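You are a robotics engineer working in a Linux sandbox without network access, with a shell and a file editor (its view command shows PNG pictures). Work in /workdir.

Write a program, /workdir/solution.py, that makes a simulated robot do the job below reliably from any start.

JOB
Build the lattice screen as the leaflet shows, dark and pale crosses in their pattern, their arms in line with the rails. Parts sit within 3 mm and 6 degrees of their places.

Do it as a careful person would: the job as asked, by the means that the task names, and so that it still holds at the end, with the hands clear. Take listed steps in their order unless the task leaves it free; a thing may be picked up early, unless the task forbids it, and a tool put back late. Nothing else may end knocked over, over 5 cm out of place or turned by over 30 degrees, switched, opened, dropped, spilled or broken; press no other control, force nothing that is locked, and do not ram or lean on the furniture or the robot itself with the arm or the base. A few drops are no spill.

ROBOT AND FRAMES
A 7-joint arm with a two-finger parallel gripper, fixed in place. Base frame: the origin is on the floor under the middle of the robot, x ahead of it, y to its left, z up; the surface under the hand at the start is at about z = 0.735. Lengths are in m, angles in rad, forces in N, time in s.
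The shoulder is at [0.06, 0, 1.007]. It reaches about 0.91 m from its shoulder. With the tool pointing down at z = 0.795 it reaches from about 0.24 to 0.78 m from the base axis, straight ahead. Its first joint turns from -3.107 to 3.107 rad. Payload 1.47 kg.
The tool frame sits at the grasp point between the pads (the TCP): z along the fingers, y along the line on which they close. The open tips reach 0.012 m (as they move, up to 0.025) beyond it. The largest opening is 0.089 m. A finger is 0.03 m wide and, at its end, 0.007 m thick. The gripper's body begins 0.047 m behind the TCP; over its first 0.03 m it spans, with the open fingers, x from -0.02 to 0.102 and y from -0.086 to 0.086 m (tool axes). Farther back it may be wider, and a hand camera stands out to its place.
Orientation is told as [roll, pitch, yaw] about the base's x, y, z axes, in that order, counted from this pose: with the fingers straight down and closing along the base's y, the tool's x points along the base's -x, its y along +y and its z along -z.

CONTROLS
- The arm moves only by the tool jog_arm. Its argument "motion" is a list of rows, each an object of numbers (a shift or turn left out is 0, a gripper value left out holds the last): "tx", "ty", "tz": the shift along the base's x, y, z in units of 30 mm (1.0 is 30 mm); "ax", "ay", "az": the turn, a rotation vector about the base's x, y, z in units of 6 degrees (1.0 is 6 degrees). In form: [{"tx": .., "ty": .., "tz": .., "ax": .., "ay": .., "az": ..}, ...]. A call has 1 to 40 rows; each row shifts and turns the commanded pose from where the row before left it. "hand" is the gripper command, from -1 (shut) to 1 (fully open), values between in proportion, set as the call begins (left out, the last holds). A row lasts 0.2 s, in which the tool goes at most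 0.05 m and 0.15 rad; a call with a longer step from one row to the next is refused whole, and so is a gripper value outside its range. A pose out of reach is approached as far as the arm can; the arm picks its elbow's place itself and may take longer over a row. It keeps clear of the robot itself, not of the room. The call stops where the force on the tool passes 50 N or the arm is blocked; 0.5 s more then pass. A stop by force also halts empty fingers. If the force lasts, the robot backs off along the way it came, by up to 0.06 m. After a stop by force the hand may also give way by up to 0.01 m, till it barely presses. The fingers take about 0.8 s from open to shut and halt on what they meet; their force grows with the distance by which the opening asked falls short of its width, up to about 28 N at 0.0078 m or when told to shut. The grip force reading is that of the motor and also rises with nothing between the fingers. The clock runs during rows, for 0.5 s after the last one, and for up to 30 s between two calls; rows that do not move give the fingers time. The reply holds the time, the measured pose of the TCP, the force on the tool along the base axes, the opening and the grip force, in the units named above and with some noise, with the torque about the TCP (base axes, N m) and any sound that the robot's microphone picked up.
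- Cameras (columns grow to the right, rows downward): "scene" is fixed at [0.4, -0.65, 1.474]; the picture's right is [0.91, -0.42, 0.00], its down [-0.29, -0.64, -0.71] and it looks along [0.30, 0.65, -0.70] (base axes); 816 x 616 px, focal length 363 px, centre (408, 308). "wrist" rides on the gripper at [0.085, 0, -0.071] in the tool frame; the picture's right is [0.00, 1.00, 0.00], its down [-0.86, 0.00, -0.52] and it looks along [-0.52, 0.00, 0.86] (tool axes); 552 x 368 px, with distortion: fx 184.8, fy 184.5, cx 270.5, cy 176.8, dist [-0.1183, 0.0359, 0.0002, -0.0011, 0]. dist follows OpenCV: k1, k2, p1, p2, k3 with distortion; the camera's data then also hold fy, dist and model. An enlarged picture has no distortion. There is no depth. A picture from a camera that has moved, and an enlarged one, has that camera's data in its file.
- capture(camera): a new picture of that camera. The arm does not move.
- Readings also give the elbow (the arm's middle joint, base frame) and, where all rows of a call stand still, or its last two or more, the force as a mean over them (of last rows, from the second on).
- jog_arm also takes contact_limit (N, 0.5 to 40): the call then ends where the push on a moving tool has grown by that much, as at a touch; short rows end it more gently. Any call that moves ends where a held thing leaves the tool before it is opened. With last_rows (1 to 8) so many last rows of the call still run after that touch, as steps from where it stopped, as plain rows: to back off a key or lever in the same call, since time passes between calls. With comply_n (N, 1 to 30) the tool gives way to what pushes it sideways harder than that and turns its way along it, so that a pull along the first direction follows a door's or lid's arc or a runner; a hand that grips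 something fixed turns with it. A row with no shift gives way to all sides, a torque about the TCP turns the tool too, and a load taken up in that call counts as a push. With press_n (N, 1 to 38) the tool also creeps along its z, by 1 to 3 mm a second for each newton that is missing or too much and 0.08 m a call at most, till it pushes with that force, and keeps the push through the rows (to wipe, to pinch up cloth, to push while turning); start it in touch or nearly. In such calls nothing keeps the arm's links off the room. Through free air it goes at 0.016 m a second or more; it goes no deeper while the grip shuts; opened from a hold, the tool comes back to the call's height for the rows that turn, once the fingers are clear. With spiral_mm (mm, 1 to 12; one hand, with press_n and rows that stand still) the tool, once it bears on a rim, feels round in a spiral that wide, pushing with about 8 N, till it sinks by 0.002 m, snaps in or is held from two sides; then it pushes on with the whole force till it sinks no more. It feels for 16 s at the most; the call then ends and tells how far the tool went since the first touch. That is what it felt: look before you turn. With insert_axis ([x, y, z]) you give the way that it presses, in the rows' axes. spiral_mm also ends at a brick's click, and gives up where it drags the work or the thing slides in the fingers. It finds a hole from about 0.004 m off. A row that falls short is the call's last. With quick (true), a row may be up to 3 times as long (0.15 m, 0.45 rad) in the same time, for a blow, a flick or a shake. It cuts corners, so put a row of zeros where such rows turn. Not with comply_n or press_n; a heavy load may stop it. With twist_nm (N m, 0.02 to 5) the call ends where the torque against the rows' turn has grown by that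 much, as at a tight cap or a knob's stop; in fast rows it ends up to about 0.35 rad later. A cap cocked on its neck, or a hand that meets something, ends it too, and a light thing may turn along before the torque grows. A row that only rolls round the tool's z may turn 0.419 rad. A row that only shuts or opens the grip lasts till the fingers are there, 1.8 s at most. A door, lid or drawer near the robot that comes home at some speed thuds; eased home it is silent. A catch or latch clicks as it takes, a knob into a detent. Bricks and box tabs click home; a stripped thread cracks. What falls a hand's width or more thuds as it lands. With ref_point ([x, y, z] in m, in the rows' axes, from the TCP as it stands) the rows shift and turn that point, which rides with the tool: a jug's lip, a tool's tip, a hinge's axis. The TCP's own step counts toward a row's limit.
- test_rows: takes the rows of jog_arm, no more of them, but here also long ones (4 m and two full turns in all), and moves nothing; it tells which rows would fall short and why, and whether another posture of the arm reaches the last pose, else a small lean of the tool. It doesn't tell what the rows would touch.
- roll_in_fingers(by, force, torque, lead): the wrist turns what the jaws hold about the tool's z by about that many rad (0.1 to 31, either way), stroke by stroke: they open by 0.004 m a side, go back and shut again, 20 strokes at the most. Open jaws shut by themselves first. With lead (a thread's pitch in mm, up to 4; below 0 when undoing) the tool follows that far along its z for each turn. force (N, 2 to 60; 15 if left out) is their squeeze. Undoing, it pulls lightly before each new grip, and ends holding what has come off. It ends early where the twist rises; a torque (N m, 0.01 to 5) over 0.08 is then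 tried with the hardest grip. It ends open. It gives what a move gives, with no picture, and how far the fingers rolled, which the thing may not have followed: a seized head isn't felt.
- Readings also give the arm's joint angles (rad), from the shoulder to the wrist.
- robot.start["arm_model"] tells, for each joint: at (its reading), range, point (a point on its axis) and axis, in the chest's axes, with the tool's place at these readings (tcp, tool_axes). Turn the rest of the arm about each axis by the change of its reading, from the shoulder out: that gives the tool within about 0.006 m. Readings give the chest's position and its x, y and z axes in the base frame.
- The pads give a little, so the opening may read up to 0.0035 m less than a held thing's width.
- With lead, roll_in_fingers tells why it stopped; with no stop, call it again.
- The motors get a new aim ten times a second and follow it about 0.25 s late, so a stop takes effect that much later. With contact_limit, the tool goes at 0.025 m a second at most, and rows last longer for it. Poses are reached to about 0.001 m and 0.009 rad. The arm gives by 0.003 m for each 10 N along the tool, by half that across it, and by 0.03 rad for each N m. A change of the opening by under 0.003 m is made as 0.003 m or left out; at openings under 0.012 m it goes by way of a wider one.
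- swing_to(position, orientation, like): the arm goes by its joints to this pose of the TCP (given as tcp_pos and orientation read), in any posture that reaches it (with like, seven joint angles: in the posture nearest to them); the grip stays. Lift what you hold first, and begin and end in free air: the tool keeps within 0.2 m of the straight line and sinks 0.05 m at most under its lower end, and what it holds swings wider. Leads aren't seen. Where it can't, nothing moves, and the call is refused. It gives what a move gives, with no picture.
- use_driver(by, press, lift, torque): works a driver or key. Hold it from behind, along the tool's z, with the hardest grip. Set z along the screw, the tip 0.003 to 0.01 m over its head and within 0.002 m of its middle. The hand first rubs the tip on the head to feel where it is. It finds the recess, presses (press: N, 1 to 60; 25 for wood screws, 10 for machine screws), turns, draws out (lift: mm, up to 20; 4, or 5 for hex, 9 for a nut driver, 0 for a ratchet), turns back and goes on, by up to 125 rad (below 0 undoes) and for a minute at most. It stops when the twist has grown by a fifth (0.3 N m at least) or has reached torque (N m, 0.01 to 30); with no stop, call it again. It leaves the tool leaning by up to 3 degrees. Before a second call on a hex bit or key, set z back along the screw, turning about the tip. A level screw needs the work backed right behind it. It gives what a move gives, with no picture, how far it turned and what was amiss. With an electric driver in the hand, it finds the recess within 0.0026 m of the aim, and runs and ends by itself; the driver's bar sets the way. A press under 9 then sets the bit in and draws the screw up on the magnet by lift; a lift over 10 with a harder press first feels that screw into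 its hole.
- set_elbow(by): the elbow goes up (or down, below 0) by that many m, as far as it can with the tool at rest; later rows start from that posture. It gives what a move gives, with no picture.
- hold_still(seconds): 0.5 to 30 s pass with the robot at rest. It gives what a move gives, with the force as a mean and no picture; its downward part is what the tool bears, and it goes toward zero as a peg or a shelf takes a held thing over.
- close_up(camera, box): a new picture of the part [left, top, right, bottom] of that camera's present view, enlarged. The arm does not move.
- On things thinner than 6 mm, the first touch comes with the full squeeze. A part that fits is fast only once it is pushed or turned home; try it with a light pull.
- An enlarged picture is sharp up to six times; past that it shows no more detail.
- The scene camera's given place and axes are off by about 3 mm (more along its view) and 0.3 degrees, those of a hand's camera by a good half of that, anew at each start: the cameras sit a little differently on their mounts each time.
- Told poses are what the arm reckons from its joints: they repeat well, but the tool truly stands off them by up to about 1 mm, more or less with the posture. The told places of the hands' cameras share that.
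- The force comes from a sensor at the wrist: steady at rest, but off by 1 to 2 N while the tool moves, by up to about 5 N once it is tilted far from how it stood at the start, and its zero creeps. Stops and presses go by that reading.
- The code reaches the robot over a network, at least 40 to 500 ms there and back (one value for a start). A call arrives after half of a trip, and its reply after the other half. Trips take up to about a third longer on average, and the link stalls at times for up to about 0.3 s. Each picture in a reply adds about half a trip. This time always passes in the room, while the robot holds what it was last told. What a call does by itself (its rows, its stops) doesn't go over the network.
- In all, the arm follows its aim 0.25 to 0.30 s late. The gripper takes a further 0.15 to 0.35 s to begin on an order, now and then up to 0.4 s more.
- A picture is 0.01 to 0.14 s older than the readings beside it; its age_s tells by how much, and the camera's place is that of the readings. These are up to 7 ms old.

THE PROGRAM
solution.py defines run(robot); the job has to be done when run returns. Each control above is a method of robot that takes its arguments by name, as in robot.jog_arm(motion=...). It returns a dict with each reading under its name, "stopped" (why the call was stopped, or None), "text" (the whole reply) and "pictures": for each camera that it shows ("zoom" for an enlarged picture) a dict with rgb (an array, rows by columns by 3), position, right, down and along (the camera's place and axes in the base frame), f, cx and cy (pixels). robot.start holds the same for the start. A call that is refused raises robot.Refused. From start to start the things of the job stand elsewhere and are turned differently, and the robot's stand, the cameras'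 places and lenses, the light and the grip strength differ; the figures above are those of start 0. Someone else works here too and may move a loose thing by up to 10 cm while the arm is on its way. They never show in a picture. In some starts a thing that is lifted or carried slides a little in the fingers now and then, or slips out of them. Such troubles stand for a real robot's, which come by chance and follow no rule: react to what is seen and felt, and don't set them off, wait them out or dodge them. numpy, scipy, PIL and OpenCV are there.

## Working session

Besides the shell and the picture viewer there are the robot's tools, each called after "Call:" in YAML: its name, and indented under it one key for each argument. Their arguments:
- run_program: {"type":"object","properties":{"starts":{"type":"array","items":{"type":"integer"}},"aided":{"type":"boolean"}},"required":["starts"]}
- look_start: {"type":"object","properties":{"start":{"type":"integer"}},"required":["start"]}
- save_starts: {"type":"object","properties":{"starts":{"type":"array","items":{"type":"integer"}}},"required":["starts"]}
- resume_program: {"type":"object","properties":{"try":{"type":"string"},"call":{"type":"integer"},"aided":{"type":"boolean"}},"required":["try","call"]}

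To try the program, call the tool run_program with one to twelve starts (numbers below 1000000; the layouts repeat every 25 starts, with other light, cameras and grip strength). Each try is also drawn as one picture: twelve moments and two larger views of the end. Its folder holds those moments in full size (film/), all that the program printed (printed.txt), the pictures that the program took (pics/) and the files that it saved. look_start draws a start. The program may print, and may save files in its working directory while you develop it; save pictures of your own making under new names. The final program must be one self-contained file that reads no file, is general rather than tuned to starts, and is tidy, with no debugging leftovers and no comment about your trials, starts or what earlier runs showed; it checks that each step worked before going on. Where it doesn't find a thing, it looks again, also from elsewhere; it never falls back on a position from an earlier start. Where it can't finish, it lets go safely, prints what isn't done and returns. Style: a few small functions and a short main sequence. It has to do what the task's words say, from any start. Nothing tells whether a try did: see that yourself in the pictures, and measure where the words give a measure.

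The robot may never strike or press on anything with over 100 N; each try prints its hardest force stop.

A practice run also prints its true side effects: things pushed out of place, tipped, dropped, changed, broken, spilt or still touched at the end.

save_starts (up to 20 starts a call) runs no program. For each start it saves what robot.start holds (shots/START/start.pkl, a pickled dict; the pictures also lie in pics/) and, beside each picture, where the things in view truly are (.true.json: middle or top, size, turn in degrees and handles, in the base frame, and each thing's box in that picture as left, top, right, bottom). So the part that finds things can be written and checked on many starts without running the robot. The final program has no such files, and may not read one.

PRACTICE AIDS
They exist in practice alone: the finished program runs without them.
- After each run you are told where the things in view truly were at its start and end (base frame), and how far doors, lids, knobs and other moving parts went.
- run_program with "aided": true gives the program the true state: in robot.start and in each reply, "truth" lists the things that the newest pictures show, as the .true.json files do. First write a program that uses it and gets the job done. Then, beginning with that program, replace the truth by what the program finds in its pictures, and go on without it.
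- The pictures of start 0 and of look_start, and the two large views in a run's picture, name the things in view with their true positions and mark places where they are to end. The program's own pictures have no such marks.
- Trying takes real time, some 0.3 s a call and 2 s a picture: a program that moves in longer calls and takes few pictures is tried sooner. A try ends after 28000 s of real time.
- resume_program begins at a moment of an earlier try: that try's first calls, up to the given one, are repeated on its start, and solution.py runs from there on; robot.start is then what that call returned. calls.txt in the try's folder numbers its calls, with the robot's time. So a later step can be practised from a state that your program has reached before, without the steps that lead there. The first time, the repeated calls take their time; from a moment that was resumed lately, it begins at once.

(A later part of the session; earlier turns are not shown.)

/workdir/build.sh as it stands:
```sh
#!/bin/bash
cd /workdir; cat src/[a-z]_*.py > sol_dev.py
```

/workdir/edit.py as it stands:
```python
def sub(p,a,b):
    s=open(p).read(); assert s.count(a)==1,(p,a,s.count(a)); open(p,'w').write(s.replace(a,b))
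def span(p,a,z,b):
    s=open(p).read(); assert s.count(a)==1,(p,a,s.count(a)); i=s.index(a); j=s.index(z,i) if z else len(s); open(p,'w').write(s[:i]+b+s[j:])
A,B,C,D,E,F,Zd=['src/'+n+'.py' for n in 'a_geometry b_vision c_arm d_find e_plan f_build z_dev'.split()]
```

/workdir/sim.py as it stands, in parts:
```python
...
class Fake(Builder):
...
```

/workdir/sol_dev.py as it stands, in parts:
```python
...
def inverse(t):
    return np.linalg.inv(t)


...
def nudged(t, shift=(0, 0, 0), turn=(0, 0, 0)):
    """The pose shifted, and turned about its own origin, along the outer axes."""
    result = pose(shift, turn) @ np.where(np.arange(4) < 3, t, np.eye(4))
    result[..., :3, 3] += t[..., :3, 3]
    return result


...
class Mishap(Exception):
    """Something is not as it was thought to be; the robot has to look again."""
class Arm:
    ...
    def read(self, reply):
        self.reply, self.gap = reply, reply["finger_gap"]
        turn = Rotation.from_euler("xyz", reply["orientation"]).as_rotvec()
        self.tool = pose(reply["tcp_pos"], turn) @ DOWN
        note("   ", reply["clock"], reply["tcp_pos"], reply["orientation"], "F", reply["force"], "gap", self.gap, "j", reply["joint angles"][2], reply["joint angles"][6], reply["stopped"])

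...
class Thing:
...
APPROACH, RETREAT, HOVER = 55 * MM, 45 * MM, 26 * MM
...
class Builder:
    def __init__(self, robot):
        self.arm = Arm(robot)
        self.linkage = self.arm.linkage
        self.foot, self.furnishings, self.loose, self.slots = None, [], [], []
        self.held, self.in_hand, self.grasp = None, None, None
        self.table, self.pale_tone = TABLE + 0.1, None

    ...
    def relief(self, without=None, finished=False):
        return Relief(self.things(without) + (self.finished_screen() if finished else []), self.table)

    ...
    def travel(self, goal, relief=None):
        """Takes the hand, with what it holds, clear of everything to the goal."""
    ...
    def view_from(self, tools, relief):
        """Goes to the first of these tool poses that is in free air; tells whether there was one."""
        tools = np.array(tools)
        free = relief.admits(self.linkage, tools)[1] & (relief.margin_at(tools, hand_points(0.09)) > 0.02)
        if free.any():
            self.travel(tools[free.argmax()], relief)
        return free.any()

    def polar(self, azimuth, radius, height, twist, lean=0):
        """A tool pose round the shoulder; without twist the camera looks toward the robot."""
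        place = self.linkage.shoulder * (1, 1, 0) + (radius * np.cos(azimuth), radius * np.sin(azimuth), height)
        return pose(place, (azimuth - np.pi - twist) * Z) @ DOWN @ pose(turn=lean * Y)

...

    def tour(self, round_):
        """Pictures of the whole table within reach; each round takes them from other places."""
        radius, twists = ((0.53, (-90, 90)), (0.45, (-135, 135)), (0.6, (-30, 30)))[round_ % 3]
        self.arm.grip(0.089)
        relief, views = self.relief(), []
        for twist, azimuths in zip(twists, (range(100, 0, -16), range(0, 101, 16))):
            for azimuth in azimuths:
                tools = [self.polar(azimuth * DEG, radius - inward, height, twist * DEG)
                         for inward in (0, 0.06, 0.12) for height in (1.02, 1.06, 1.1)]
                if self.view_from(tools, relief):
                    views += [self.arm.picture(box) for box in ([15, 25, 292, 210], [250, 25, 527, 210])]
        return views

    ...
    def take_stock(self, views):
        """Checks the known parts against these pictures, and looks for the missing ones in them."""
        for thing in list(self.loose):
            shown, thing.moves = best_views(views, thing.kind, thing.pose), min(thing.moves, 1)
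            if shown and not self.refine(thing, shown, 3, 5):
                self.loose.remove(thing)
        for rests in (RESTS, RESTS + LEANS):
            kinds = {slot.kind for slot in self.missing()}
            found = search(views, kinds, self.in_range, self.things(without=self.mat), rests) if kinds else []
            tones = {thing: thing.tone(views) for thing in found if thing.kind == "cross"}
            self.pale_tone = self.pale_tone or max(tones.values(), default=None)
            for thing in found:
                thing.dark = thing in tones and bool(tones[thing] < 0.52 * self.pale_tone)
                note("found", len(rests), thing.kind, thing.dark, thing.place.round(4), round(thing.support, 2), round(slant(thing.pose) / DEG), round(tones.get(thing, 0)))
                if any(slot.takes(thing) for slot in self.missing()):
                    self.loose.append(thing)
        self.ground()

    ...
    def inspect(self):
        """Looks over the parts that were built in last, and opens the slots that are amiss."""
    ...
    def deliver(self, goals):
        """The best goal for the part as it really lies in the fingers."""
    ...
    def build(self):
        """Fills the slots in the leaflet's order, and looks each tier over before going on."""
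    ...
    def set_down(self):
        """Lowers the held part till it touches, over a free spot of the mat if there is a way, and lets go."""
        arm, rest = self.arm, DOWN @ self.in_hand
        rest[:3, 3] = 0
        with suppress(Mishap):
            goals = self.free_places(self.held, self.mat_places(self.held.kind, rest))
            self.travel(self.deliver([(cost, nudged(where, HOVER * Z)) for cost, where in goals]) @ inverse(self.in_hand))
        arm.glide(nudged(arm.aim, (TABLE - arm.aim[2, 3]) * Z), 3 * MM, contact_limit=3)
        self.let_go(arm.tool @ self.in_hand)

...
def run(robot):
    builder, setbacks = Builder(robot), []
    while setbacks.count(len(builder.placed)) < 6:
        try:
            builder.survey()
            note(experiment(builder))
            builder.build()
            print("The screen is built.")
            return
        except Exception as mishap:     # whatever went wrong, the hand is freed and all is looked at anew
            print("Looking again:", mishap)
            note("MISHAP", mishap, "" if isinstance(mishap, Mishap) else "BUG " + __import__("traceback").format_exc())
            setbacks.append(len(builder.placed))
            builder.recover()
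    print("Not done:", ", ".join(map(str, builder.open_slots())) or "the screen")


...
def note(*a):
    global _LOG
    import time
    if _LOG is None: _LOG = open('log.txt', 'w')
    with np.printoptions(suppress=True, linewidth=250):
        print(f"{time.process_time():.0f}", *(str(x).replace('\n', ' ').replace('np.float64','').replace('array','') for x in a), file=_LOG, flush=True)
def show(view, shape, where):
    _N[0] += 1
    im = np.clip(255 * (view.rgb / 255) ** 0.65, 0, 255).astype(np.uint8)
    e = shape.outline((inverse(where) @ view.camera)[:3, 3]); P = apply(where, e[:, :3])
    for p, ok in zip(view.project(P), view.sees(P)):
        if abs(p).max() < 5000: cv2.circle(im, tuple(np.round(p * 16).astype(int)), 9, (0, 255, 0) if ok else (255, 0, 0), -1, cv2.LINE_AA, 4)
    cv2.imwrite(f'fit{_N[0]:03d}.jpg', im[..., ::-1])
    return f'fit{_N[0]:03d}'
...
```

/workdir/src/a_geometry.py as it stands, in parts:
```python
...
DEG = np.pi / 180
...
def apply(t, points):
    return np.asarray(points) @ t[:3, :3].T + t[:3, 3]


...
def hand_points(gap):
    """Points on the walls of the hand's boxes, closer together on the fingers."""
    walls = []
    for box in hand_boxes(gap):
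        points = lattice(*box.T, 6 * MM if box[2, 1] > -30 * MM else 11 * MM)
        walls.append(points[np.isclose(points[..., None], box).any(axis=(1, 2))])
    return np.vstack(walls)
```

```bash
cd /workdir; cat > /tmp/e1.py <<'EOF'
from edit import *
sub(F,'''        self.held, self.in_hand, self.grasp = None, None, None
''','''        self.vanished = []      # things that a close look did not find where they had been seen
        self.held, self.in_hand, self.grasp = None, None, None
''')
sub(F,'''                self.loose.remove(thing)
                raise Mishap(f"the {thing.kind} is not where it was")''','''                self.loose.remove(thing)
                self.vanished.append(thing)
                raise Mishap(f"the {thing.kind} is not where it was")''')
sub(F,'''            tones = {thing''','''            found = [thing for thing in found if thing.sureness > 1.2 or not any(map(thing.overlaps, self.vanished))]
            tones = {thing''')
sub(F,'''    def tour(self, round_):''','''    def withdraw(self):
        """Takes the hand well clear of the screen."""
        x, y, _ = self.foot.place - self.linkage.shoulder
        self.view_from([self.polar(np.arctan2(y, x), 0.33, 1.15, -90 * DEG)], self.relief())

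    def tour(self, round_):''')
sub(F,'''            builder.build()
''','''            builder.build()
            builder.withdraw()
''')
EOF
python /tmp/e1.py; ./build.sh; cat > final.py <<'EOF'
import glob,re
src=''.join(open(p).read() for p in sorted(glob.glob('src/[a-y]_*.py')))
src=''.join(l for l in src.splitlines(True) if not l.strip().startswith('note('))
assert 'note(' not in src and 'show(' not in src
open('sol_final.py','w').write(src.rstrip()+'\n'); compile(src,'f','exec')
EOF
python final.py; wc -l sol_final.py; awk 'length>120 {print FILENAME": "FNR": "length}' sol_final.py; python -m pyflakes sol_final.py 2>&1 | head; cat > t_w.py <<'EOF'
from sim import *
for s in (2,1,8,6):
    b=Fake(s); b.loose=[]
    for sl in b.slots: sl.part=Thing(sl.kind,sl.pose)
    b.arm.tool=b.arm.aim=b.polar(0.8,0.4,1.15,-90*DEG); b.inspect(); t=b.arm.tool; b.withdraw()
    P=np.vstack([p.points for p in b.placed])[::5]
    from scipy.spatial import cKDTree
    print(s,[round(cKDTree(P).query(apply(T,hand_points(0.089)))[0].min(),3) for T in (t,b.arm.tool)])
EOF
python t_w.py
```

```text
1677 sol_final.py
sol_final.py: 1646: 122
python3.13: No module named pyflakes
2 [np.float64(0.041), np.float64(0.147)]
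1 [np.float64(0.04), np.float64(0.268)]
8 [np.float64(0.05), np.float64(0.201)]
6 [np.float64(0.038), np.float64(0.267)]
```

```bash
cd /workdir; cat > /tmp/e1.py <<'EOF'
from edit import *
sub(F,'''            self.travel(self.deliver([(cost, nudged(where, HOVER * Z)) for cost, where in goals]) @ inverse(self.in_hand))
''','''            above = self.deliver([(cost, nudged(where, HOVER * Z)) for cost, where in goals])
            self.travel(above @ inverse(self.in_hand))
''')
EOF
python /tmp/e1.py; ./build.sh; cp sol_dev.py solution.py; rm -rf src_v6; cp -r src src_v6
```

```text
(no output)
```

Call:
run_program:
  starts: [108,183,79,82,84,85]

```text
start 108: the program ran to its end; ended at 2215 s after 1034 calls; force stops 0; side effects: none; picture: runs/020_start108/film.png
truly, at the start (base frame, m): dark turned cross middle [0.121, 0.616, 0.778], turned 47.0 degrees; pale turned cross middle [0.299, 0.243, 0.778], turned -61.0 degrees; pale turned cross middle [0.499, 0.177, 0.778], turned -88.0 degrees; dark turned cross middle [0.22, 0.37, 0.778], turned 70.0 degrees; lattice rail middle [-0.011, 0.766, 0.753], turned -8.0 degrees; pale turned cross middle [0.387, 0.149, 0.778], turned -46.0 degrees; dark turned cross middle [-0.116, 0.741, 0.745], turned 39.0 degrees; dark turned cross middle [0.146, 0.48, 0.778], turned -121.0 degrees; pale turned cross middle [0.435, 0.219, 0.758], turned 93.0 degrees; lattice rail middle [0.186, 0.776, 0.753], turned -46.0 degrees; dark turned cross middle [0.076, 0.644, 0.778], turned -9.0 degrees; pale turned cross middle [0.145, 0.401, 0.778], turned -163.0 degrees; pale turned cross middle [0.284, 0.347, 0.778], turned 39.0 degrees; dark turned cross middle [-0.069, 0.607, 0.778], turned -96.0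 degrees; lattice rail middle [0.482, 0.327, 0.753], turned -45.0 degrees; arched crest middle [0.403, 0.533, 0.768], turned 124.0 degrees
truly, at the end (base frame, m): dark turned cross middle [0.312, 0.497, 0.874], turned 135.0 degrees; pale turned cross middle [0.348, 0.462, 0.874], turned -45.0 degrees; pale turned cross middle [0.312, 0.497, 0.804], turned -45.0 degrees; dark turned cross middle [0.348, 0.461, 0.804], turned 135.0 degrees; lattice rail middle [0.295, 0.514, 0.979], turned -45.0 degrees; pale turned cross middle [0.242, 0.567, 0.874], turned -45.0 degrees; dark turned cross middle [0.348, 0.461, 0.944], turned -45.0 degrees; dark turned cross middle [0.242, 0.567, 0.804], turned -45.0 degrees; pale turned cross middle [0.313, 0.497, 0.944], turned 135.0 degrees; lattice rail middle [0.295, 0.514, 0.909], turned -45.0 degrees; dark turned cross middle [0.277, 0.532, 0.874], turned -45.0 degrees; pale turned cross middle [0.277, 0.532, 0.944], turned 135.0 degrees; pale turned cross middle [0.277, 0.532, 0.804], turned -45.0 degrees; dark turned cross middle [0.242, 0.568, 0.944], turned -45.0 degrees; lattice rail middle [0.295, 0.514, 0.839], turned -45.0 degrees; arched crest middle [0.295, 0.514, 1.004], turned 135.0 degrees
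Looking again: the arm did not reach its aim: stopped in row 4: the held thing left the tool; the commanded pose is now the measured one
Looking again: the arm did not reach its aim: stopped in row 4: the held thing left the tool; the commanded pose is now the measured one
Looking again: the arm did not reach its aim: stopped in row 4: the held thing left the tool; the commanded pose is now the measured one
The screen is built.

start 183: the program ran to its end; ended at 1197 s after 811 calls; force stops 0; side effects: none; picture: runs/020_start183/film.png
truly, at the start (base frame, m): dark turned cross middle [0.121, 0.616, 0.778], turned 47.0 degrees; pale turned cross middle [0.299, 0.243, 0.778], turned -61.0 degrees; pale turned cross middle [0.499, 0.177, 0.778], turned -88.0 degrees; dark turned cross middle [0.22, 0.37, 0.778], turned 70.0 degrees; lattice rail middle [-0.011, 0.766, 0.753], turned -8.0 degrees; pale turned cross middle [0.387, 0.149, 0.778], turned -46.0 degrees; dark turned cross middle [-0.116, 0.741, 0.745], turned 39.0 degrees; dark turned cross middle [0.146, 0.48, 0.778], turned -121.0 degrees; pale turned cross middle [0.435, 0.219, 0.758], turned 93.0 degrees; lattice rail middle [0.186, 0.776, 0.753], turned -46.0 degrees; dark turned cross middle [0.076, 0.644, 0.778], turned -9.0 degrees; pale turned cross middle [0.145, 0.401, 0.778], turned -163.0 degrees; pale turned cross middle [0.283, 0.347, 0.778], turned 39.0 degrees; dark turned cross middle [-0.069, 0.607, 0.778], turned -96.0 degrees; lattice rail middle [0.482, 0.327, 0.753], turned -45.0 degrees; arched crest middle [0.403, 0.533, 0.768], turned 124.0 degrees
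truly, at the end (base frame, m): dark turned cross middle [0.312, 0.497, 0.874], turned 135.0 degrees; pale turned cross middle [0.241, 0.568, 0.874], turned 135.0 degrees; pale turned cross middle [0.347, 0.461, 0.874], turned -45.0 degrees; lattice rail middle [-0.011, 0.766, 0.753], turned -8.0 degrees; dark turned cross middle [-0.116, 0.741, 0.745], turned 39.0 degrees; pale turned cross middle [0.435, 0.219, 0.758], turned 94.0 degrees; lattice rail middle [0.125, 0.688, 0.753], turned -26.0 degrees; dark turned cross middle [0.277, 0.532, 0.874], turned -45.0 degrees; pale turned cross middle [0.145, 0.401, 0.778], turned -163.0 degrees; dark turned cross middle [-0.069, 0.607, 0.778], turned -96.0 degrees; lattice rail middle [0.295, 0.514, 0.839], turned -45.0 degrees; arched crest middle [0.528, 0.387, 0.772], turned 135.0 degrees; turned finial middle [0.075, 0.52, 0.77], turned -100.0 degrees; turned finial middle [0.691, 0.312, 0.745], turned 58.0 degrees; weighted screen foot middle [0.295, 0.514, 0.761], turned -45.0 degrees
Looking again: the arm was stopped: stopped in row 5: the held thing left the tool; the commanded pose is now the measured one
Looking again: the arm was stopped: stopped in row 6: the held thing left the tool; the commanded pose is now the measured one
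Looking again: the arm was stopped: stopped in row 9: the held thing left the tool; the commanded pose is now the measured one
Looking again: no rail can be taken
Looking again: no rail can be taken
Looking again: no rail can be taken
Not done: rail, dark cross, cross, cross, dark cross, rail, crest, finial, finial

start 79: the program ran to its end; ended at 1113 s after 630 calls; force stops 0; side effects: none; picture: runs/020_start79/film.png
truly, at the start (base frame, m): dark turned cross middle [0.254, 0.4, 0.778], turned 96.0 degrees; pale turned cross middle [0.368, 0.233, 0.778], turned -178.0 degrees; pale turned cross middle [0.286, 0.352, 0.778], turned -147.0 degrees; dark turned cross middle [0.109, 0.602, 0.778], turned 81.0 degrees; lattice rail middle [0.213, 0.666, 0.753], turned -45.0 degrees; pale turned cross middle [0.445, 0.273, 0.778], turned -99.0 degrees; dark turned cross middle [0.054, 0.541, 0.778], turned 4.0 degrees; dark turned cross middle [0.209, 0.588, 0.778], turned 19.0 degrees; pale turned cross middle [0.602, 0.162, 0.778], turned 50.0 degrees; lattice rail middle [0.3, 0.793, 0.753], turned -97.0 degrees; dark turned cross middle [0.296, 0.429, 0.778], turned -34.0 degrees; pale turned cross middle [0.409, 0.343, 0.778], turned -175.0 degrees; pale turned cross middle [0.548, 0.079, 0.778], turned 18.0 degrees; dark turned cross middle [0.184, 0.435, 0.778], turned -13.0 degrees; lattice rail middle [0.62, 0.27, 0.753], turned 125.0 degrees; arched crest middle [0.608, 0.433, 0.768], turned 129.0 degrees
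truly, at the end (base frame, m): dark turned cross middle [0.347, 0.532, 0.944], turned 136.0 degrees; pale turned cross middle [0.419, 0.461, 0.944], turned 135.0 degrees; pale turned cross middle [0.383, 0.497, 0.944], turned 135.0 degrees; dark turned cross middle [0.419, 0.462, 0.874], turned 135.0 degrees; lattice rail middle [0.401, 0.479, 0.839], turned -45.0 degrees; pale turned cross middle [0.419, 0.461, 0.804], turned -45.0 degrees; dark turned cross middle [0.454, 0.426, 0.804], turned -45.0 degrees; dark turned cross middle [0.348, 0.532, 0.804], turned -45.0 degrees; pale turned cross middle [0.348, 0.532, 0.874], turned 136.0 degrees; lattice rail middle [0.401, 0.479, 0.979], turned -45.0 degrees; dark turned cross middle [0.454, 0.426, 0.944], turned -45.0 degrees; pale turned cross middle [0.383, 0.497, 0.804], turned 135.0 degrees; pale turned cross middle [0.454, 0.427, 0.874], turned -44.0 degrees; dark turned cross middle [0.383, 0.497, 0.874], turned -45.0 degrees; lattice rail middle [0.401, 0.479, 0.909], turned 135.0 degrees; arched crest middle [0.401, 0.479, 1.004], turned 135.0 degrees
The screen is built.

start 82: the program ran to its end; ended at 1140 s after 616 calls; force stops 0; side effects: none; picture: runs/020_start82/film.png
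truly, at the start (base frame, m): dark turned cross middle [0.2, 0.439, 0.778], turned -109.0 degrees; pale turned cross middle [0.362, 0.397, 0.778], turned 15.0 degrees; pale turned cross middle [0.334, 0.309, 0.778], turned -26.0 degrees; dark turned cross middle [0.175, 0.542, 0.778], turned -8.0 degrees; lattice rail middle [0.213, 0.666, 0.753], turned -45.0 degrees; pale turned cross middle [0.608, 0.146, 0.778], turned -148.0 degrees; dark turned cross middle [0.19, 0.615, 0.778], turned 47.0 degrees; dark turned cross middle [0.051, 0.585, 0.778], turned -73.0 degrees; pale turned cross middle [0.423, 0.311, 0.778], turned 161.0 degrees; lattice rail middle [0.262, 0.76, 0.753], turned 127.0 degrees; dark turned cross middle [0.284, 0.352, 0.778], turned 159.0 degrees; pale turned cross middle [0.523, 0.115, 0.778], turned 13.0 degrees; pale turned cross middle [0.557, 0.272, 0.761], turned 125.0 degrees; dark turned cross middle [0.261, 0.473, 0.778], turned 1.0 degrees; lattice rail middle [0.588, 0.291, 0.753], turned -45.0 degrees; arched crest middle [0.746, 0.347, 0.768], turned -2.0 degrees
truly, at the end (base frame, m): dark turned cross middle [0.419, 0.461, 0.874], turned -45.0 degrees; pale turned cross middle [0.383, 0.497, 0.804], turned -45.0 degrees; pale turned cross middle [0.348, 0.532, 0.874], turned -44.0 degrees; dark turned cross middle [0.383, 0.497, 0.874], turned -45.0 degrees; lattice rail middle [0.401, 0.479, 0.839], turned -45.0 degrees; pale turned cross middle [0.383, 0.497, 0.944], turned 136.0 degrees; dark turned cross middle [0.454, 0.426, 0.804], turned 136.0 degrees; dark turned cross middle [0.454, 0.426, 0.944], turned -45.0 degrees; pale turned cross middle [0.419, 0.461, 0.804], turned 135.0 degrees; lattice rail middle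 [0.401, 0.479, 0.979], turned 135.0 degrees; dark turned cross middle [0.348, 0.532, 0.944], turned 136.0 degrees; pale turned cross middle [0.419, 0.462, 0.944], turned -45.0 degrees; pale turned cross middle [0.455, 0.426, 0.874], turned 135.0 degrees; dark turned cross middle [0.348, 0.532, 0.804], turned -45.0 degrees; lattice rail middle [0.401, 0.479, 0.909], turned -45.0 degrees; arched crest middle [0.401, 0.479, 1.004], turned -45.0 degrees
The screen is built.

start 84: the program ran to its end; ended at 1126 s after 642 calls; force stops 0; side effects: none; picture: runs/020_start84/film.png
truly, at the start (base frame, m): dark turned cross middle [0.439, 0.327, 0.778], turned -73.0 degrees; pale turned cross middle [0.667, 0.192, 0.778], turned -12.0 degrees; pale turned cross middle [0.526, 0.201, 0.778], turned 51.0 degrees; dark turned cross middle [0.214, 0.387, 0.778], turned 174.0 degrees; lattice rail middle [0.16, 0.727, 0.753], turned 126.0 degrees; pale turned cross middle [0.356, 0.271, 0.778], turned 66.0 degrees; dark turned cross middle [0.135, 0.653, 0.778], turned 86.0 degrees; dark turned cross middle [0.311, 0.571, 0.778], turned 48.0 degrees; pale turned cross middle [0.489, 0.27, 0.782], turned -45.0 degrees; lattice rail middle [0.278, 0.753, 0.753], turned 156.0 degrees; dark turned cross middle [0.268, 0.407, 0.778], turned 151.0 degrees; pale turned cross middle [0.561, 0.254, 0.778], turned -7.0 degrees; pale turned cross middle [0.651, 0.125, 0.778], turned -90.0 degrees; dark turned cross middle [0.339, 0.356, 0.778], turned -30.0 degrees; lattice rail middle [0.818, 0.272, 0.753], turned -104.0 degrees; arched crest middle [0.527, 0.506, 0.768], turned 119.0 degrees
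truly, at the end (base frame, m): dark turned cross middle [0.49, 0.391, 0.804], turned -45.0 degrees; pale turned cross middle [0.454, 0.426, 0.944], turned -45.0 degrees; pale turned cross middle [0.454, 0.426, 0.804], turned 135.0 degrees; dark turned cross middle [0.383, 0.496, 0.944], turned 135.0 degrees; lattice rail middle [0.436, 0.444, 0.839], turned 135.0 degrees; pale turned cross middle [0.489, 0.391, 0.874], turned 136.0 degrees; dark turned cross middle [0.454, 0.426, 0.874], turned 135.0 degrees; dark turned cross middle [0.384, 0.496, 0.804], turned -45.0 degrees; pale turned cross middle [0.418, 0.461, 0.804], turned -49.0 degrees; lattice rail middle [0.436, 0.444, 0.909], turned -45.0 degrees; dark turned cross middle [0.489, 0.391, 0.944], turned 136.0 degrees; pale turned cross middle [0.383, 0.496, 0.874], turned -45.0 degrees; pale turned cross middle [0.418, 0.461, 0.944], turned 136.0 degrees; dark turned cross middle [0.418, 0.461, 0.874], turned -45.0 degrees; lattice rail middle [0.436, 0.443, 0.979], turned -45.0 degrees; arched crest middle [0.437, 0.443, 1.004], turned 135.0 degrees
The screen is built.

start 85: the program ran to its end; ended at 1277 s after 601 calls; force stops 0; side effects: none; picture: runs/020_start85/film.png
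truly, at the start (base frame, m): dark turned cross middle [0.24, 0.481, 0.778], turned -81.0 degrees; pale turned cross middle [0.546, 0.048, 0.778], turned 39.0 degrees; pale turned cross middle [0.443, 0.085, 0.778], turned 104.0 degrees; dark turned cross middle [0.195, 0.325, 0.778], turned 170.0 degrees; lattice rail middle [0.213, 0.595, 0.753], turned -45.0 degrees; pale turned cross middle [0.312, 0.33, 0.778], turned -148.0 degrees; dark turned cross middle [0.273, 0.262, 0.778], turned -62.0 degrees; dark turned cross middle [0.336, 0.281, 0.778], turned 48.0 degrees; pale turned cross middle [0.491, 0.054, 0.778], turned 41.0 degrees; lattice rail middle [0.263, 0.645, 0.753], turned -45.0 degrees; dark turned cross middle [0.084, 0.61, 0.778], turned -98.0 degrees; pale turned cross middle [0.546, 0.191, 0.778], turned 140.0 degrees; pale turned cross middle [0.495, 0.144, 0.778], turned 143.0 degrees; dark turned cross middle [0.016, 0.554, 0.778], turned 84.0 degrees; lattice rail middle [0.588, 0.221, 0.753], turned -45.0 degrees; arched crest middle [0.653, 0.265, 0.772], turned -115.0 degrees
truly, at the end (base frame, m): dark turned cross middle [0.348, 0.461, 0.804], turned -45.0 degrees; pale turned cross middle [0.383, 0.426, 0.944], turned -45.0 degrees; pale turned cross middle [0.383, 0.426, 0.804], turned 135.0 degrees; dark turned cross middle [0.383, 0.426, 0.874], turned 136.0 degrees; lattice rail middle [0.401, 0.408, 0.909], turned -45.0 degrees; pale turned cross middle [0.455, 0.355, 0.874], turned 135.0 degrees; dark turned cross middle [0.455, 0.355, 0.944], turned -45.0 degrees; dark turned cross middle [0.348, 0.461, 0.944], turned 135.0 degrees; pale turned cross middle [0.419, 0.391, 0.944], turned -44.0 degrees; lattice rail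 middle [0.401, 0.408, 0.979], turned -45.0 degrees; dark turned cross middle [0.454, 0.355, 0.804], turned -45.0 degrees; pale turned cross middle [0.419, 0.391, 0.804], turned 135.0 degrees; pale turned cross middle [0.348, 0.461, 0.874], turned 135.0 degrees; dark turned cross middle [0.419, 0.391, 0.874], turned 135.0 degrees; lattice rail middle [0.401, 0.408, 0.839], turned -45.0 degrees; arched crest middle [0.401, 0.409, 1.004], turned -45.0 degrees
The screen is built.
```

```bash
cd /workdir; for s in 183 108; do echo == $s; grep -E "PICK|MISHAP|CARRY|left the tool" runs/020_start$s/log.txt | grep -B2 -A1 -E "MISHAP" | cut -c1-150; done; grep -E "found" runs/020_start183/log.txt | tail -n +19 | cut -c1-100; grep MISFIT runs/020_start84/log.txt | awk '$(NF-3)>2 || $5>2.0' | head
```

```text
== 183
177 PICK rail False [0.1868 0.7751 0.7541] firm False rolled True cost 3.3 0.026 0.04 slant 9
180     646.5 [0.2292, 0.7109, 0.8263] [0.133, -0.005, -0.719] F [-0.2, 0.1, -0.1] gap 0.0 j 0.15 -0.979 stopped in row 5: the held thing left the too
180 MISHAP the arm was stopped: stopped in row 5: the held thing left the tool; the commanded pose is now the measured one 
217 CARRY rail [0.195 0.773 0.754] 36 True
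--
222 PICK rail False [0.1272 0.6841 0.7535] firm True rolled False cost 0.33 0.026 0.038 slant 1
224     816.8 [0.1278, 0.6832, 0.9494] [0.005, 0.005, 2.882] F [-0.7, -0.1, 0.3] gap 0.0 j -0.094 1.709 stopped in row 6: the held thing left the tool
224 MISHAP the arm was stopped: stopped in row 6: the held thing left the tool; the commanded pose is now the measured one 
252 PICK rail False [0.1326 0.7061 0.754 ] firm True rolled False cost 0.33 0.026 0.038 slant 2
253     933.1 [0.1494, 0.6602, 0.9667] [-0.003, 0.003, 2.649] F [-0.9, -0.2, 0.6] gap 0.0 j -0.073 1.909 stopped in row 9: the held thing left the too
253 MISHAP the arm was stopped: stopped in row 9: the held thing left the tool; the commanded pose is now the measured one 
281 CARRY rail [0.126 0.687 0.754] 36 False
--
283 CARRY rail [-0.01   0.766  0.753] 306 False
284 CARRY cross [-0.115  0.74   0.746] 262 False
284 MISHAP no rail can be taken 
294 CARRY rail [0.126 0.687 0.754] 36 False
--
296 CARRY rail [-0.011  0.766  0.753] 306 False
297 CARRY cross [-0.115  0.74   0.746] 262 False
297 MISHAP no rail can be taken 
307 CARRY rail [0.126 0.688 0.754] 36 False
--
310 CARRY rail [-0.01   0.766  0.753] 306 False
311 CARRY cross [-0.115  0.74   0.746] 262 False
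311 MISHAP no rail can be taken 
== 108
176 PICK rail False [0.1862 0.7742 0.7545] firm False rolled True cost 3.3 0.026 0.04 slant 9
176     811.2 [0.2354, 0.7188, 0.7945] [0.209, 0.016, -0.799] F [-1.1, 0.4, -0.9] gap 0.0 j 0.269 -0.799 stopped in row 4: the held thing left the too
176 MISHAP the arm did not reach its aim: stopped in row 4: the held thing left the tool; the commanded pose is now the measured one 
215 CARRY rail [0.188 0.775 0.753] 36 True
--
219 PICK rail False [0.1276 0.6848 0.7529] firm True rolled False cost 0.33 0.026 0.038 slant 0
219     1038.5 [0.1291, 0.6843, 0.7959] [-0.004, 0.002, 2.882] F [-0.8, 0.3, -1.6] gap 0.0 j -0.098 1.691 stopped in row 4: the held thing left the to
219 MISHAP the arm did not reach its aim: stopped in row 4: the held thing left the tool; the commanded pose is now the measured one 
249 PICK rail False [0.1285 0.6842 0.7529] firm True rolled False cost 0.33 0.026 0.038 slant 2
--
286 PICK cross True [-0.1151  0.7403  0.7451] firm False rolled False cost 3.57 0.016 0.028 slant 15
287     1462.3 [-0.097, 0.7167, 0.7858] [0.002, 0.251, -0.888] F [-0.3, 0.2, -0.7] gap 0.0 j 0.084 -0.55 stopped in row 4: the held thing left the too
287 MISHAP the arm did not reach its aim: stopped in row 4: the held thing left the tool; the commanded pose is now the measured one 
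318 CARRY cross [-0.111  0.738  0.745] 310 False
208 found 9 rail False [0.195  0.7731 0.7529] 0.91 1 0
250 found 9 rail False [0.1326 0.7061 0.7534] 0.89 2 0
279 found 9 rail False [0.1262 0.6875 0.7533] 0.88 1 0
114 MISFIT cross 0.4 3.6 [0.4175 0.461  0.8036]
128 MISFIT cross 0.4 3.6 [0.4176 0.4611 0.8038]
134 MISFIT cross 0.2 3.4 [0.4177 0.4612 0.8036]
204 MISFIT rail 0.2 0.6 [0.4361 0.4439 0.908 ]
```

```bash
cd /workdir; ls; wc -l src/*; ls runs/020_start183 | head -80; tail -60 runs/020_start183/log.txt
```

```text
a.txt
b.txt
build.sh
caught.py
dbg0.png
dbg1.png
dbg10.png
dbg3.png
dbg6.png
edit.py
exp1.py
exp2.py
exp_lib.py
final.py
found0.pkl
found1.pkl
found10.pkl
found11.pkl
found2.pkl
found3.pkl
found4.pkl
found5.pkl
found7.pkl
found8.pkl
found9.pkl
lay0.pkl
lay1.pkl
lay10.pkl
lay2.pkl
lay3.pkl
lay5.pkl
lay6.pkl
lay8.pkl
lay9.pkl
lib0.py
lib1.py
log.txt
m.png
m2.png
mont.py
moved.py
pics
runs
shots
show_true.py
sim.py
sol_dev.py
sol_final.py
solution.py
src
src_v1
src_v2
src_v3
src_v4
src_v5
src_v6
start0
summ.sh
t1.py
t2.py
t8.py
t_board.py
t_c1.py
t_cal.py
t_cal2.py
t_cov.py
t_crest.py
t_d15.py
t_dbg.py
t_e.py
t_far.py
t_fin.py
t_fin2.py
t_fin3.py
t_fin4.py
t_find.py
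t_fit.py
t_hand.py
t_held.py
t_held2.py
t_held_set.py
t_insp.py
t_l15.py
t_lc.py
t_mast.py
t_r10.py
t_r2.py
t_ready.py
t_replay.py
t_s3.py
t_s3b.py
t_s5.py
t_s5b.py
t_scan.py
t_shape.py
t_star.py
t_star2.py
t_starts.py
t_w.py
ut.py
  284 src/a_geometry.py
  242 src/b_vision.py
  144 src/c_arm.py
  158 src/d_find.py
  238 src/e_plan.py
  631 src/f_build.py
   35 src/z_dev.py
 1732 total
calls.txt
film
film.png
fit002.jpg
fit003.jpg
fit004.jpg
fit005.jpg
fit006.jpg
fit007.jpg
fit008.jpg
fit009.jpg
fit010.jpg
fit011.jpg
fit012.jpg
fit013.jpg
fit014.jpg
fit015.jpg
fit016.jpg
fit017.jpg
fit018.jpg
fit019.jpg
fit020.jpg
fit021.jpg
fit022.jpg
fit023.jpg
fit024.jpg
fit025.jpg
fit026.jpg
fit027.jpg
fit028.jpg
fit029.jpg
fit030.jpg
fit031.jpg
fit032.jpg
fit033.jpg
fit034.jpg
fit035.jpg
fit036.jpg
fit037.jpg
fit038.jpg
fit039.jpg
fit040.jpg
fit041.jpg
fit042.jpg
fit043.jpg
fit044.jpg
fit045.jpg
fit046.jpg
fit047.jpg
fit048.jpg
fit049.jpg
fit050.jpg
fit051.jpg
fit052.jpg
fit053.jpg
fit054.jpg
fit055.jpg
fit056.jpg
fit057.jpg
fit058.jpg
fit059.jpg
fit060.jpg
fit061.jpg
fit062.jpg
fit063.jpg
fit064.jpg
fit065.jpg
fit066.jpg
fit067.jpg
fit068.jpg
fit069.jpg
fit070.jpg
fit071.jpg
fit072.jpg
fit073.jpg
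fit074.jpg
fit075.jpg
fit076.jpg
fit077.jpg
fit078.jpg
299     1137.9 [-0.032, 0.5217, 1.0199] [0.002, 0.0, 0.174] F [-0.4, -0.5, 0.3] gap 0.0885 j 0.075 -1.562 None
299     1140.2 [0.1156, 0.5265, 1.0196] [0.0, 0.0, -0.106] F [-0.6, -0.1, 0.2] gap 0.0885 j -0.024 -1.573 None
299     1141.0 [0.1151, 0.5265, 1.0196] [0.0, 0.0, -0.106] F [-0.7, -0.3, 0.3] gap 0.0885 j -0.023 -1.573 None
300     1143.4 [0.2587, 0.4916, 1.0201] [0.0, 0.0, -0.381] F [-0.2, -0.2, 0.2] gap 0.0885 j -0.124 -1.59 None
300     1144.2 [0.2584, 0.4916, 1.0201] [0.0, 0.0, -0.381] F [-0.2, -0.3, 0.1] gap 0.0885 j -0.124 -1.59 None
300     1146.5 [0.3867, 0.417, 1.0201] [-0.002, 0.002, -0.667] F [-0.5, -0.1, 0.0] gap 0.0885 j -0.333 -1.614 None
300     1147.3 [0.3863, 0.4172, 1.0201] [0.0, 0.002, -0.665] F [-0.5, 0.0, -0.1] gap 0.0885 j -0.332 -1.614 None
301     1149.5 [0.4889, 0.3114, 1.0197] [-0.002, 0.004, -0.937] F [-0.7, -0.4, 0.1] gap 0.0885 j -0.438 -1.637 None
301 swivel [ 0.39  0.02 -0.44 -0.    0.09  0.   -0.07] [ 0.63  0.18  0.    1.67  0.    1.29 -1.57] 0.002 True
301     1150.9 [0.4888, 0.3109, 1.02] [-0.002, 0.002, -0.946] F [-0.1, -0.3, 0.1] gap 0.0885 j 0.009 -1.567 None
301 swung [ 0.2 -0.5  0.   0.4  2.8 -3.5]
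301     1151.6 [0.4887, 0.3111, 1.0197] [-0.002, 0.002, -0.946] F [-0.2, -0.5, 0.1] gap 0.0885 j 0.007 -1.569 None
301     1153.9 [0.5579, 0.1806, 1.02] [-0.002, 0.003, -1.218] F [-0.9, -0.2, 0.0] gap 0.0885 j -0.113 -1.592 None
301     1154.7 [0.5577, 0.1809, 1.0199] [-0.002, 0.003, -1.218] F [-0.7, -0.3, 0.0] gap 0.0885 j -0.113 -1.592 None
301     1157.0 [0.5885, 0.0361, 1.02] [-0.002, 0.002, -1.499] F [-0.9, -0.4, 0.2] gap 0.0885 j -0.232 -1.607 None
301     1157.8 [0.5885, 0.0362, 1.02] [-0.001, 0.002, -1.497] F [-1.0, -0.5, 0.1] gap 0.0885 j -0.232 -1.607 None
302     1161.4 [0.5896, 0.0167, 1.0197] [-0.002, -0.004, 3.108] F [-0.4, -0.3, 0.3] gap 0.0885 j -0.346 0.016 None
302     1164.6 [0.5915, -0.0005, 1.02] [-0.002, -0.004, 1.571] F [-0.2, -0.2, -0.1] gap 0.0885 j -0.459 1.503 None
302 swivel [ 0.41  0.02 -0.46 -0.01  0.09  0.   -0.07] [-0.    0.18  0.    1.67  0.    1.29  1.57] 0.003 True
302     1166.0 [0.5899, -0.0003, 1.0205] [0.0, 0.0, 1.572] F [-0.5, 0.0, 0.1] gap 0.0885 j -0.023 1.566 None
302 swung [ 0.1 -0.2  0.5 -0.   0.   1.2]
302     1166.8 [0.5899, -0.0001, 1.0201] [0.0, -0.001, 1.572] F [-0.5, 0.0, 0.2] gap 0.0885 j -0.024 1.566 None
302     1169.0 [0.5694, 0.1459, 1.0197] [0.002, -0.002, 1.85] F [-0.5, -0.3, 0.1] gap 0.0885 j 0.108 1.585 None
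302     1169.8 [0.5695, 0.1456, 1.0197] [0.002, -0.002, 1.848] F [-0.5, -0.3, 0.1] gap 0.0885 j 0.108 1.585 None
303     1172.1 [0.5093, 0.2809, 1.02] [0.002, 0.0, 2.131] F [-0.3, 0.0, -0.1] gap 0.0885 j 0.241 1.6 None
303     1172.9 [0.5093, 0.2809, 1.02] [0.002, -0.002, 2.131] F [-0.3, 0.0, -0.1] gap 0.0885 j 0.241 1.6 None
303     1175.1 [0.4139, 0.3941, 1.0198] [0.002, 0.0, 2.41] F [-0.3, -0.3, -0.1] gap 0.0885 j 0.374 1.621 None
303     1175.9 [0.4142, 0.3937, 1.0198] [0.002, 0.0, 2.408] F [-0.3, -0.4, -0.1] gap 0.0885 j 0.374 1.621 None
303     1178.2 [0.2913, 0.4765, 1.0202] [0.002, 0.002, 2.686] F [-0.2, -0.3, -0.3] gap 0.0885 j 0.504 1.646 None
303 swivel [-0.45  0.02  0.5  -0.   -0.1   0.01  0.08] [1.12 0.18 0.   1.67 0.   1.29 1.57] 0.003 True
303     1179.6 [0.2926, 0.4762, 1.0201] [0.002, 0.0, 2.685] F [-0.4, -0.1, -0.1] gap 0.0885 j 0.026 1.578 None
303 swung [ 0.5 -0.1  0.1 -1.8  0.9 -2.8]
303     1180.4 [0.2922, 0.4764, 1.0201] [0.004, 0.0, 2.685] F [-0.4, -0.1, 0.0] gap 0.0885 j 0.03 1.578 None
304     1182.7 [0.1511, 0.5218, 1.0203] [0.003, 0.001, 2.969] F [-0.4, -0.3, -0.1] gap 0.0885 j 0.183 1.595 None
304     1183.4 [0.1514, 0.5216, 1.0204] [0.002, 0.001, 2.969] F [-0.4, -0.3, -0.2] gap 0.0885 j 0.183 1.595 None
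304     1185.7 [0.0033, 0.5263, 1.0198] [0.003, 0.003, -3.037] F [-0.2, -0.1, -0.1] gap 0.0885 j 0.335 1.62 None
304 swivel [-0.3   0.01  0.33 -0.   -0.07  0.01  0.05] [1.68 0.18 0.   1.67 0.   1.29 1.57] 0.001 True
304     1186.9 [0.0041, 0.5271, 1.02] [0.002, 0.002, -3.039] F [-0.4, -0.5, 0.0] gap 0.0885 j 0.079 1.585 None
304 swung [-0.3  0.1  0.  -1.8 -2.2 -2.1]
304     1187.6 [0.004, 0.527, 1.0198] [0.002, 0.002, -3.039] F [-0.3, -0.5, 0.0] gap 0.0885 j 0.082 1.585 None
304 refine cross 0.44 [-0.1  0.4 -0.7] [-0. -0.  0.] fit157
304 refine finial 0.58 [ 0.   0.2 -0.1] [-0.2 -0.3  0.1] fit158
305 refine cross 0.46 [-0.   0.   0.7] [ 0.  -0.1  0.1] fit159
305 refine cross 0.46 [-0.   0.2  0.2] [-0.1 -0.   0.1] fit160
305 refine cross 0.43 [0.1 0.2 0.3] [ 0.1 -0.1  0.2] fit161
305 refine rail 0.78 [ 0.2  0.5 -1.4] [0.1 0.2 0.1] fit162
305 refine crest 0.81 [-0.1 -0.   0.7] [ 0.  0. -0.] fit163
305 refine finial 0.7 [-0.2  0.1 -0.4] [ 0.   0.4 -0. ] fit164
306 refine rail 0.88 [-0.   0.4 -0.6] [-0.1  0.1 -0. ] fit165
306 missing []
306 lay166
306 /workdir/runs/020_start183 482 MB
307 CARRY rail [0.126 0.688 0.754] 36 False
308 CARRY rail [-0.01   0.766  0.753] 28 False
309 CARRY rail [0.126 0.688 0.754] 498 False
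310 CARRY rail [-0.01   0.766  0.753] 306 False
311 CARRY cross [-0.115  0.74   0.746] 262 False
311 MISHAP no rail can be taken 
311     1195.8 [0.0039, 0.5265, 1.0498] [0.003, 0.002, -3.039] F [-0.3, -0.2, -0.1] gap 0.0885 j 0.087 1.585 None
311     1197.0 [0.004, 0.5266, 1.0692] [0.003, 0.002, -3.039] F [-0.2, -0.7, -0.2] gap 0.0885 j 0.093 1.585 None
```

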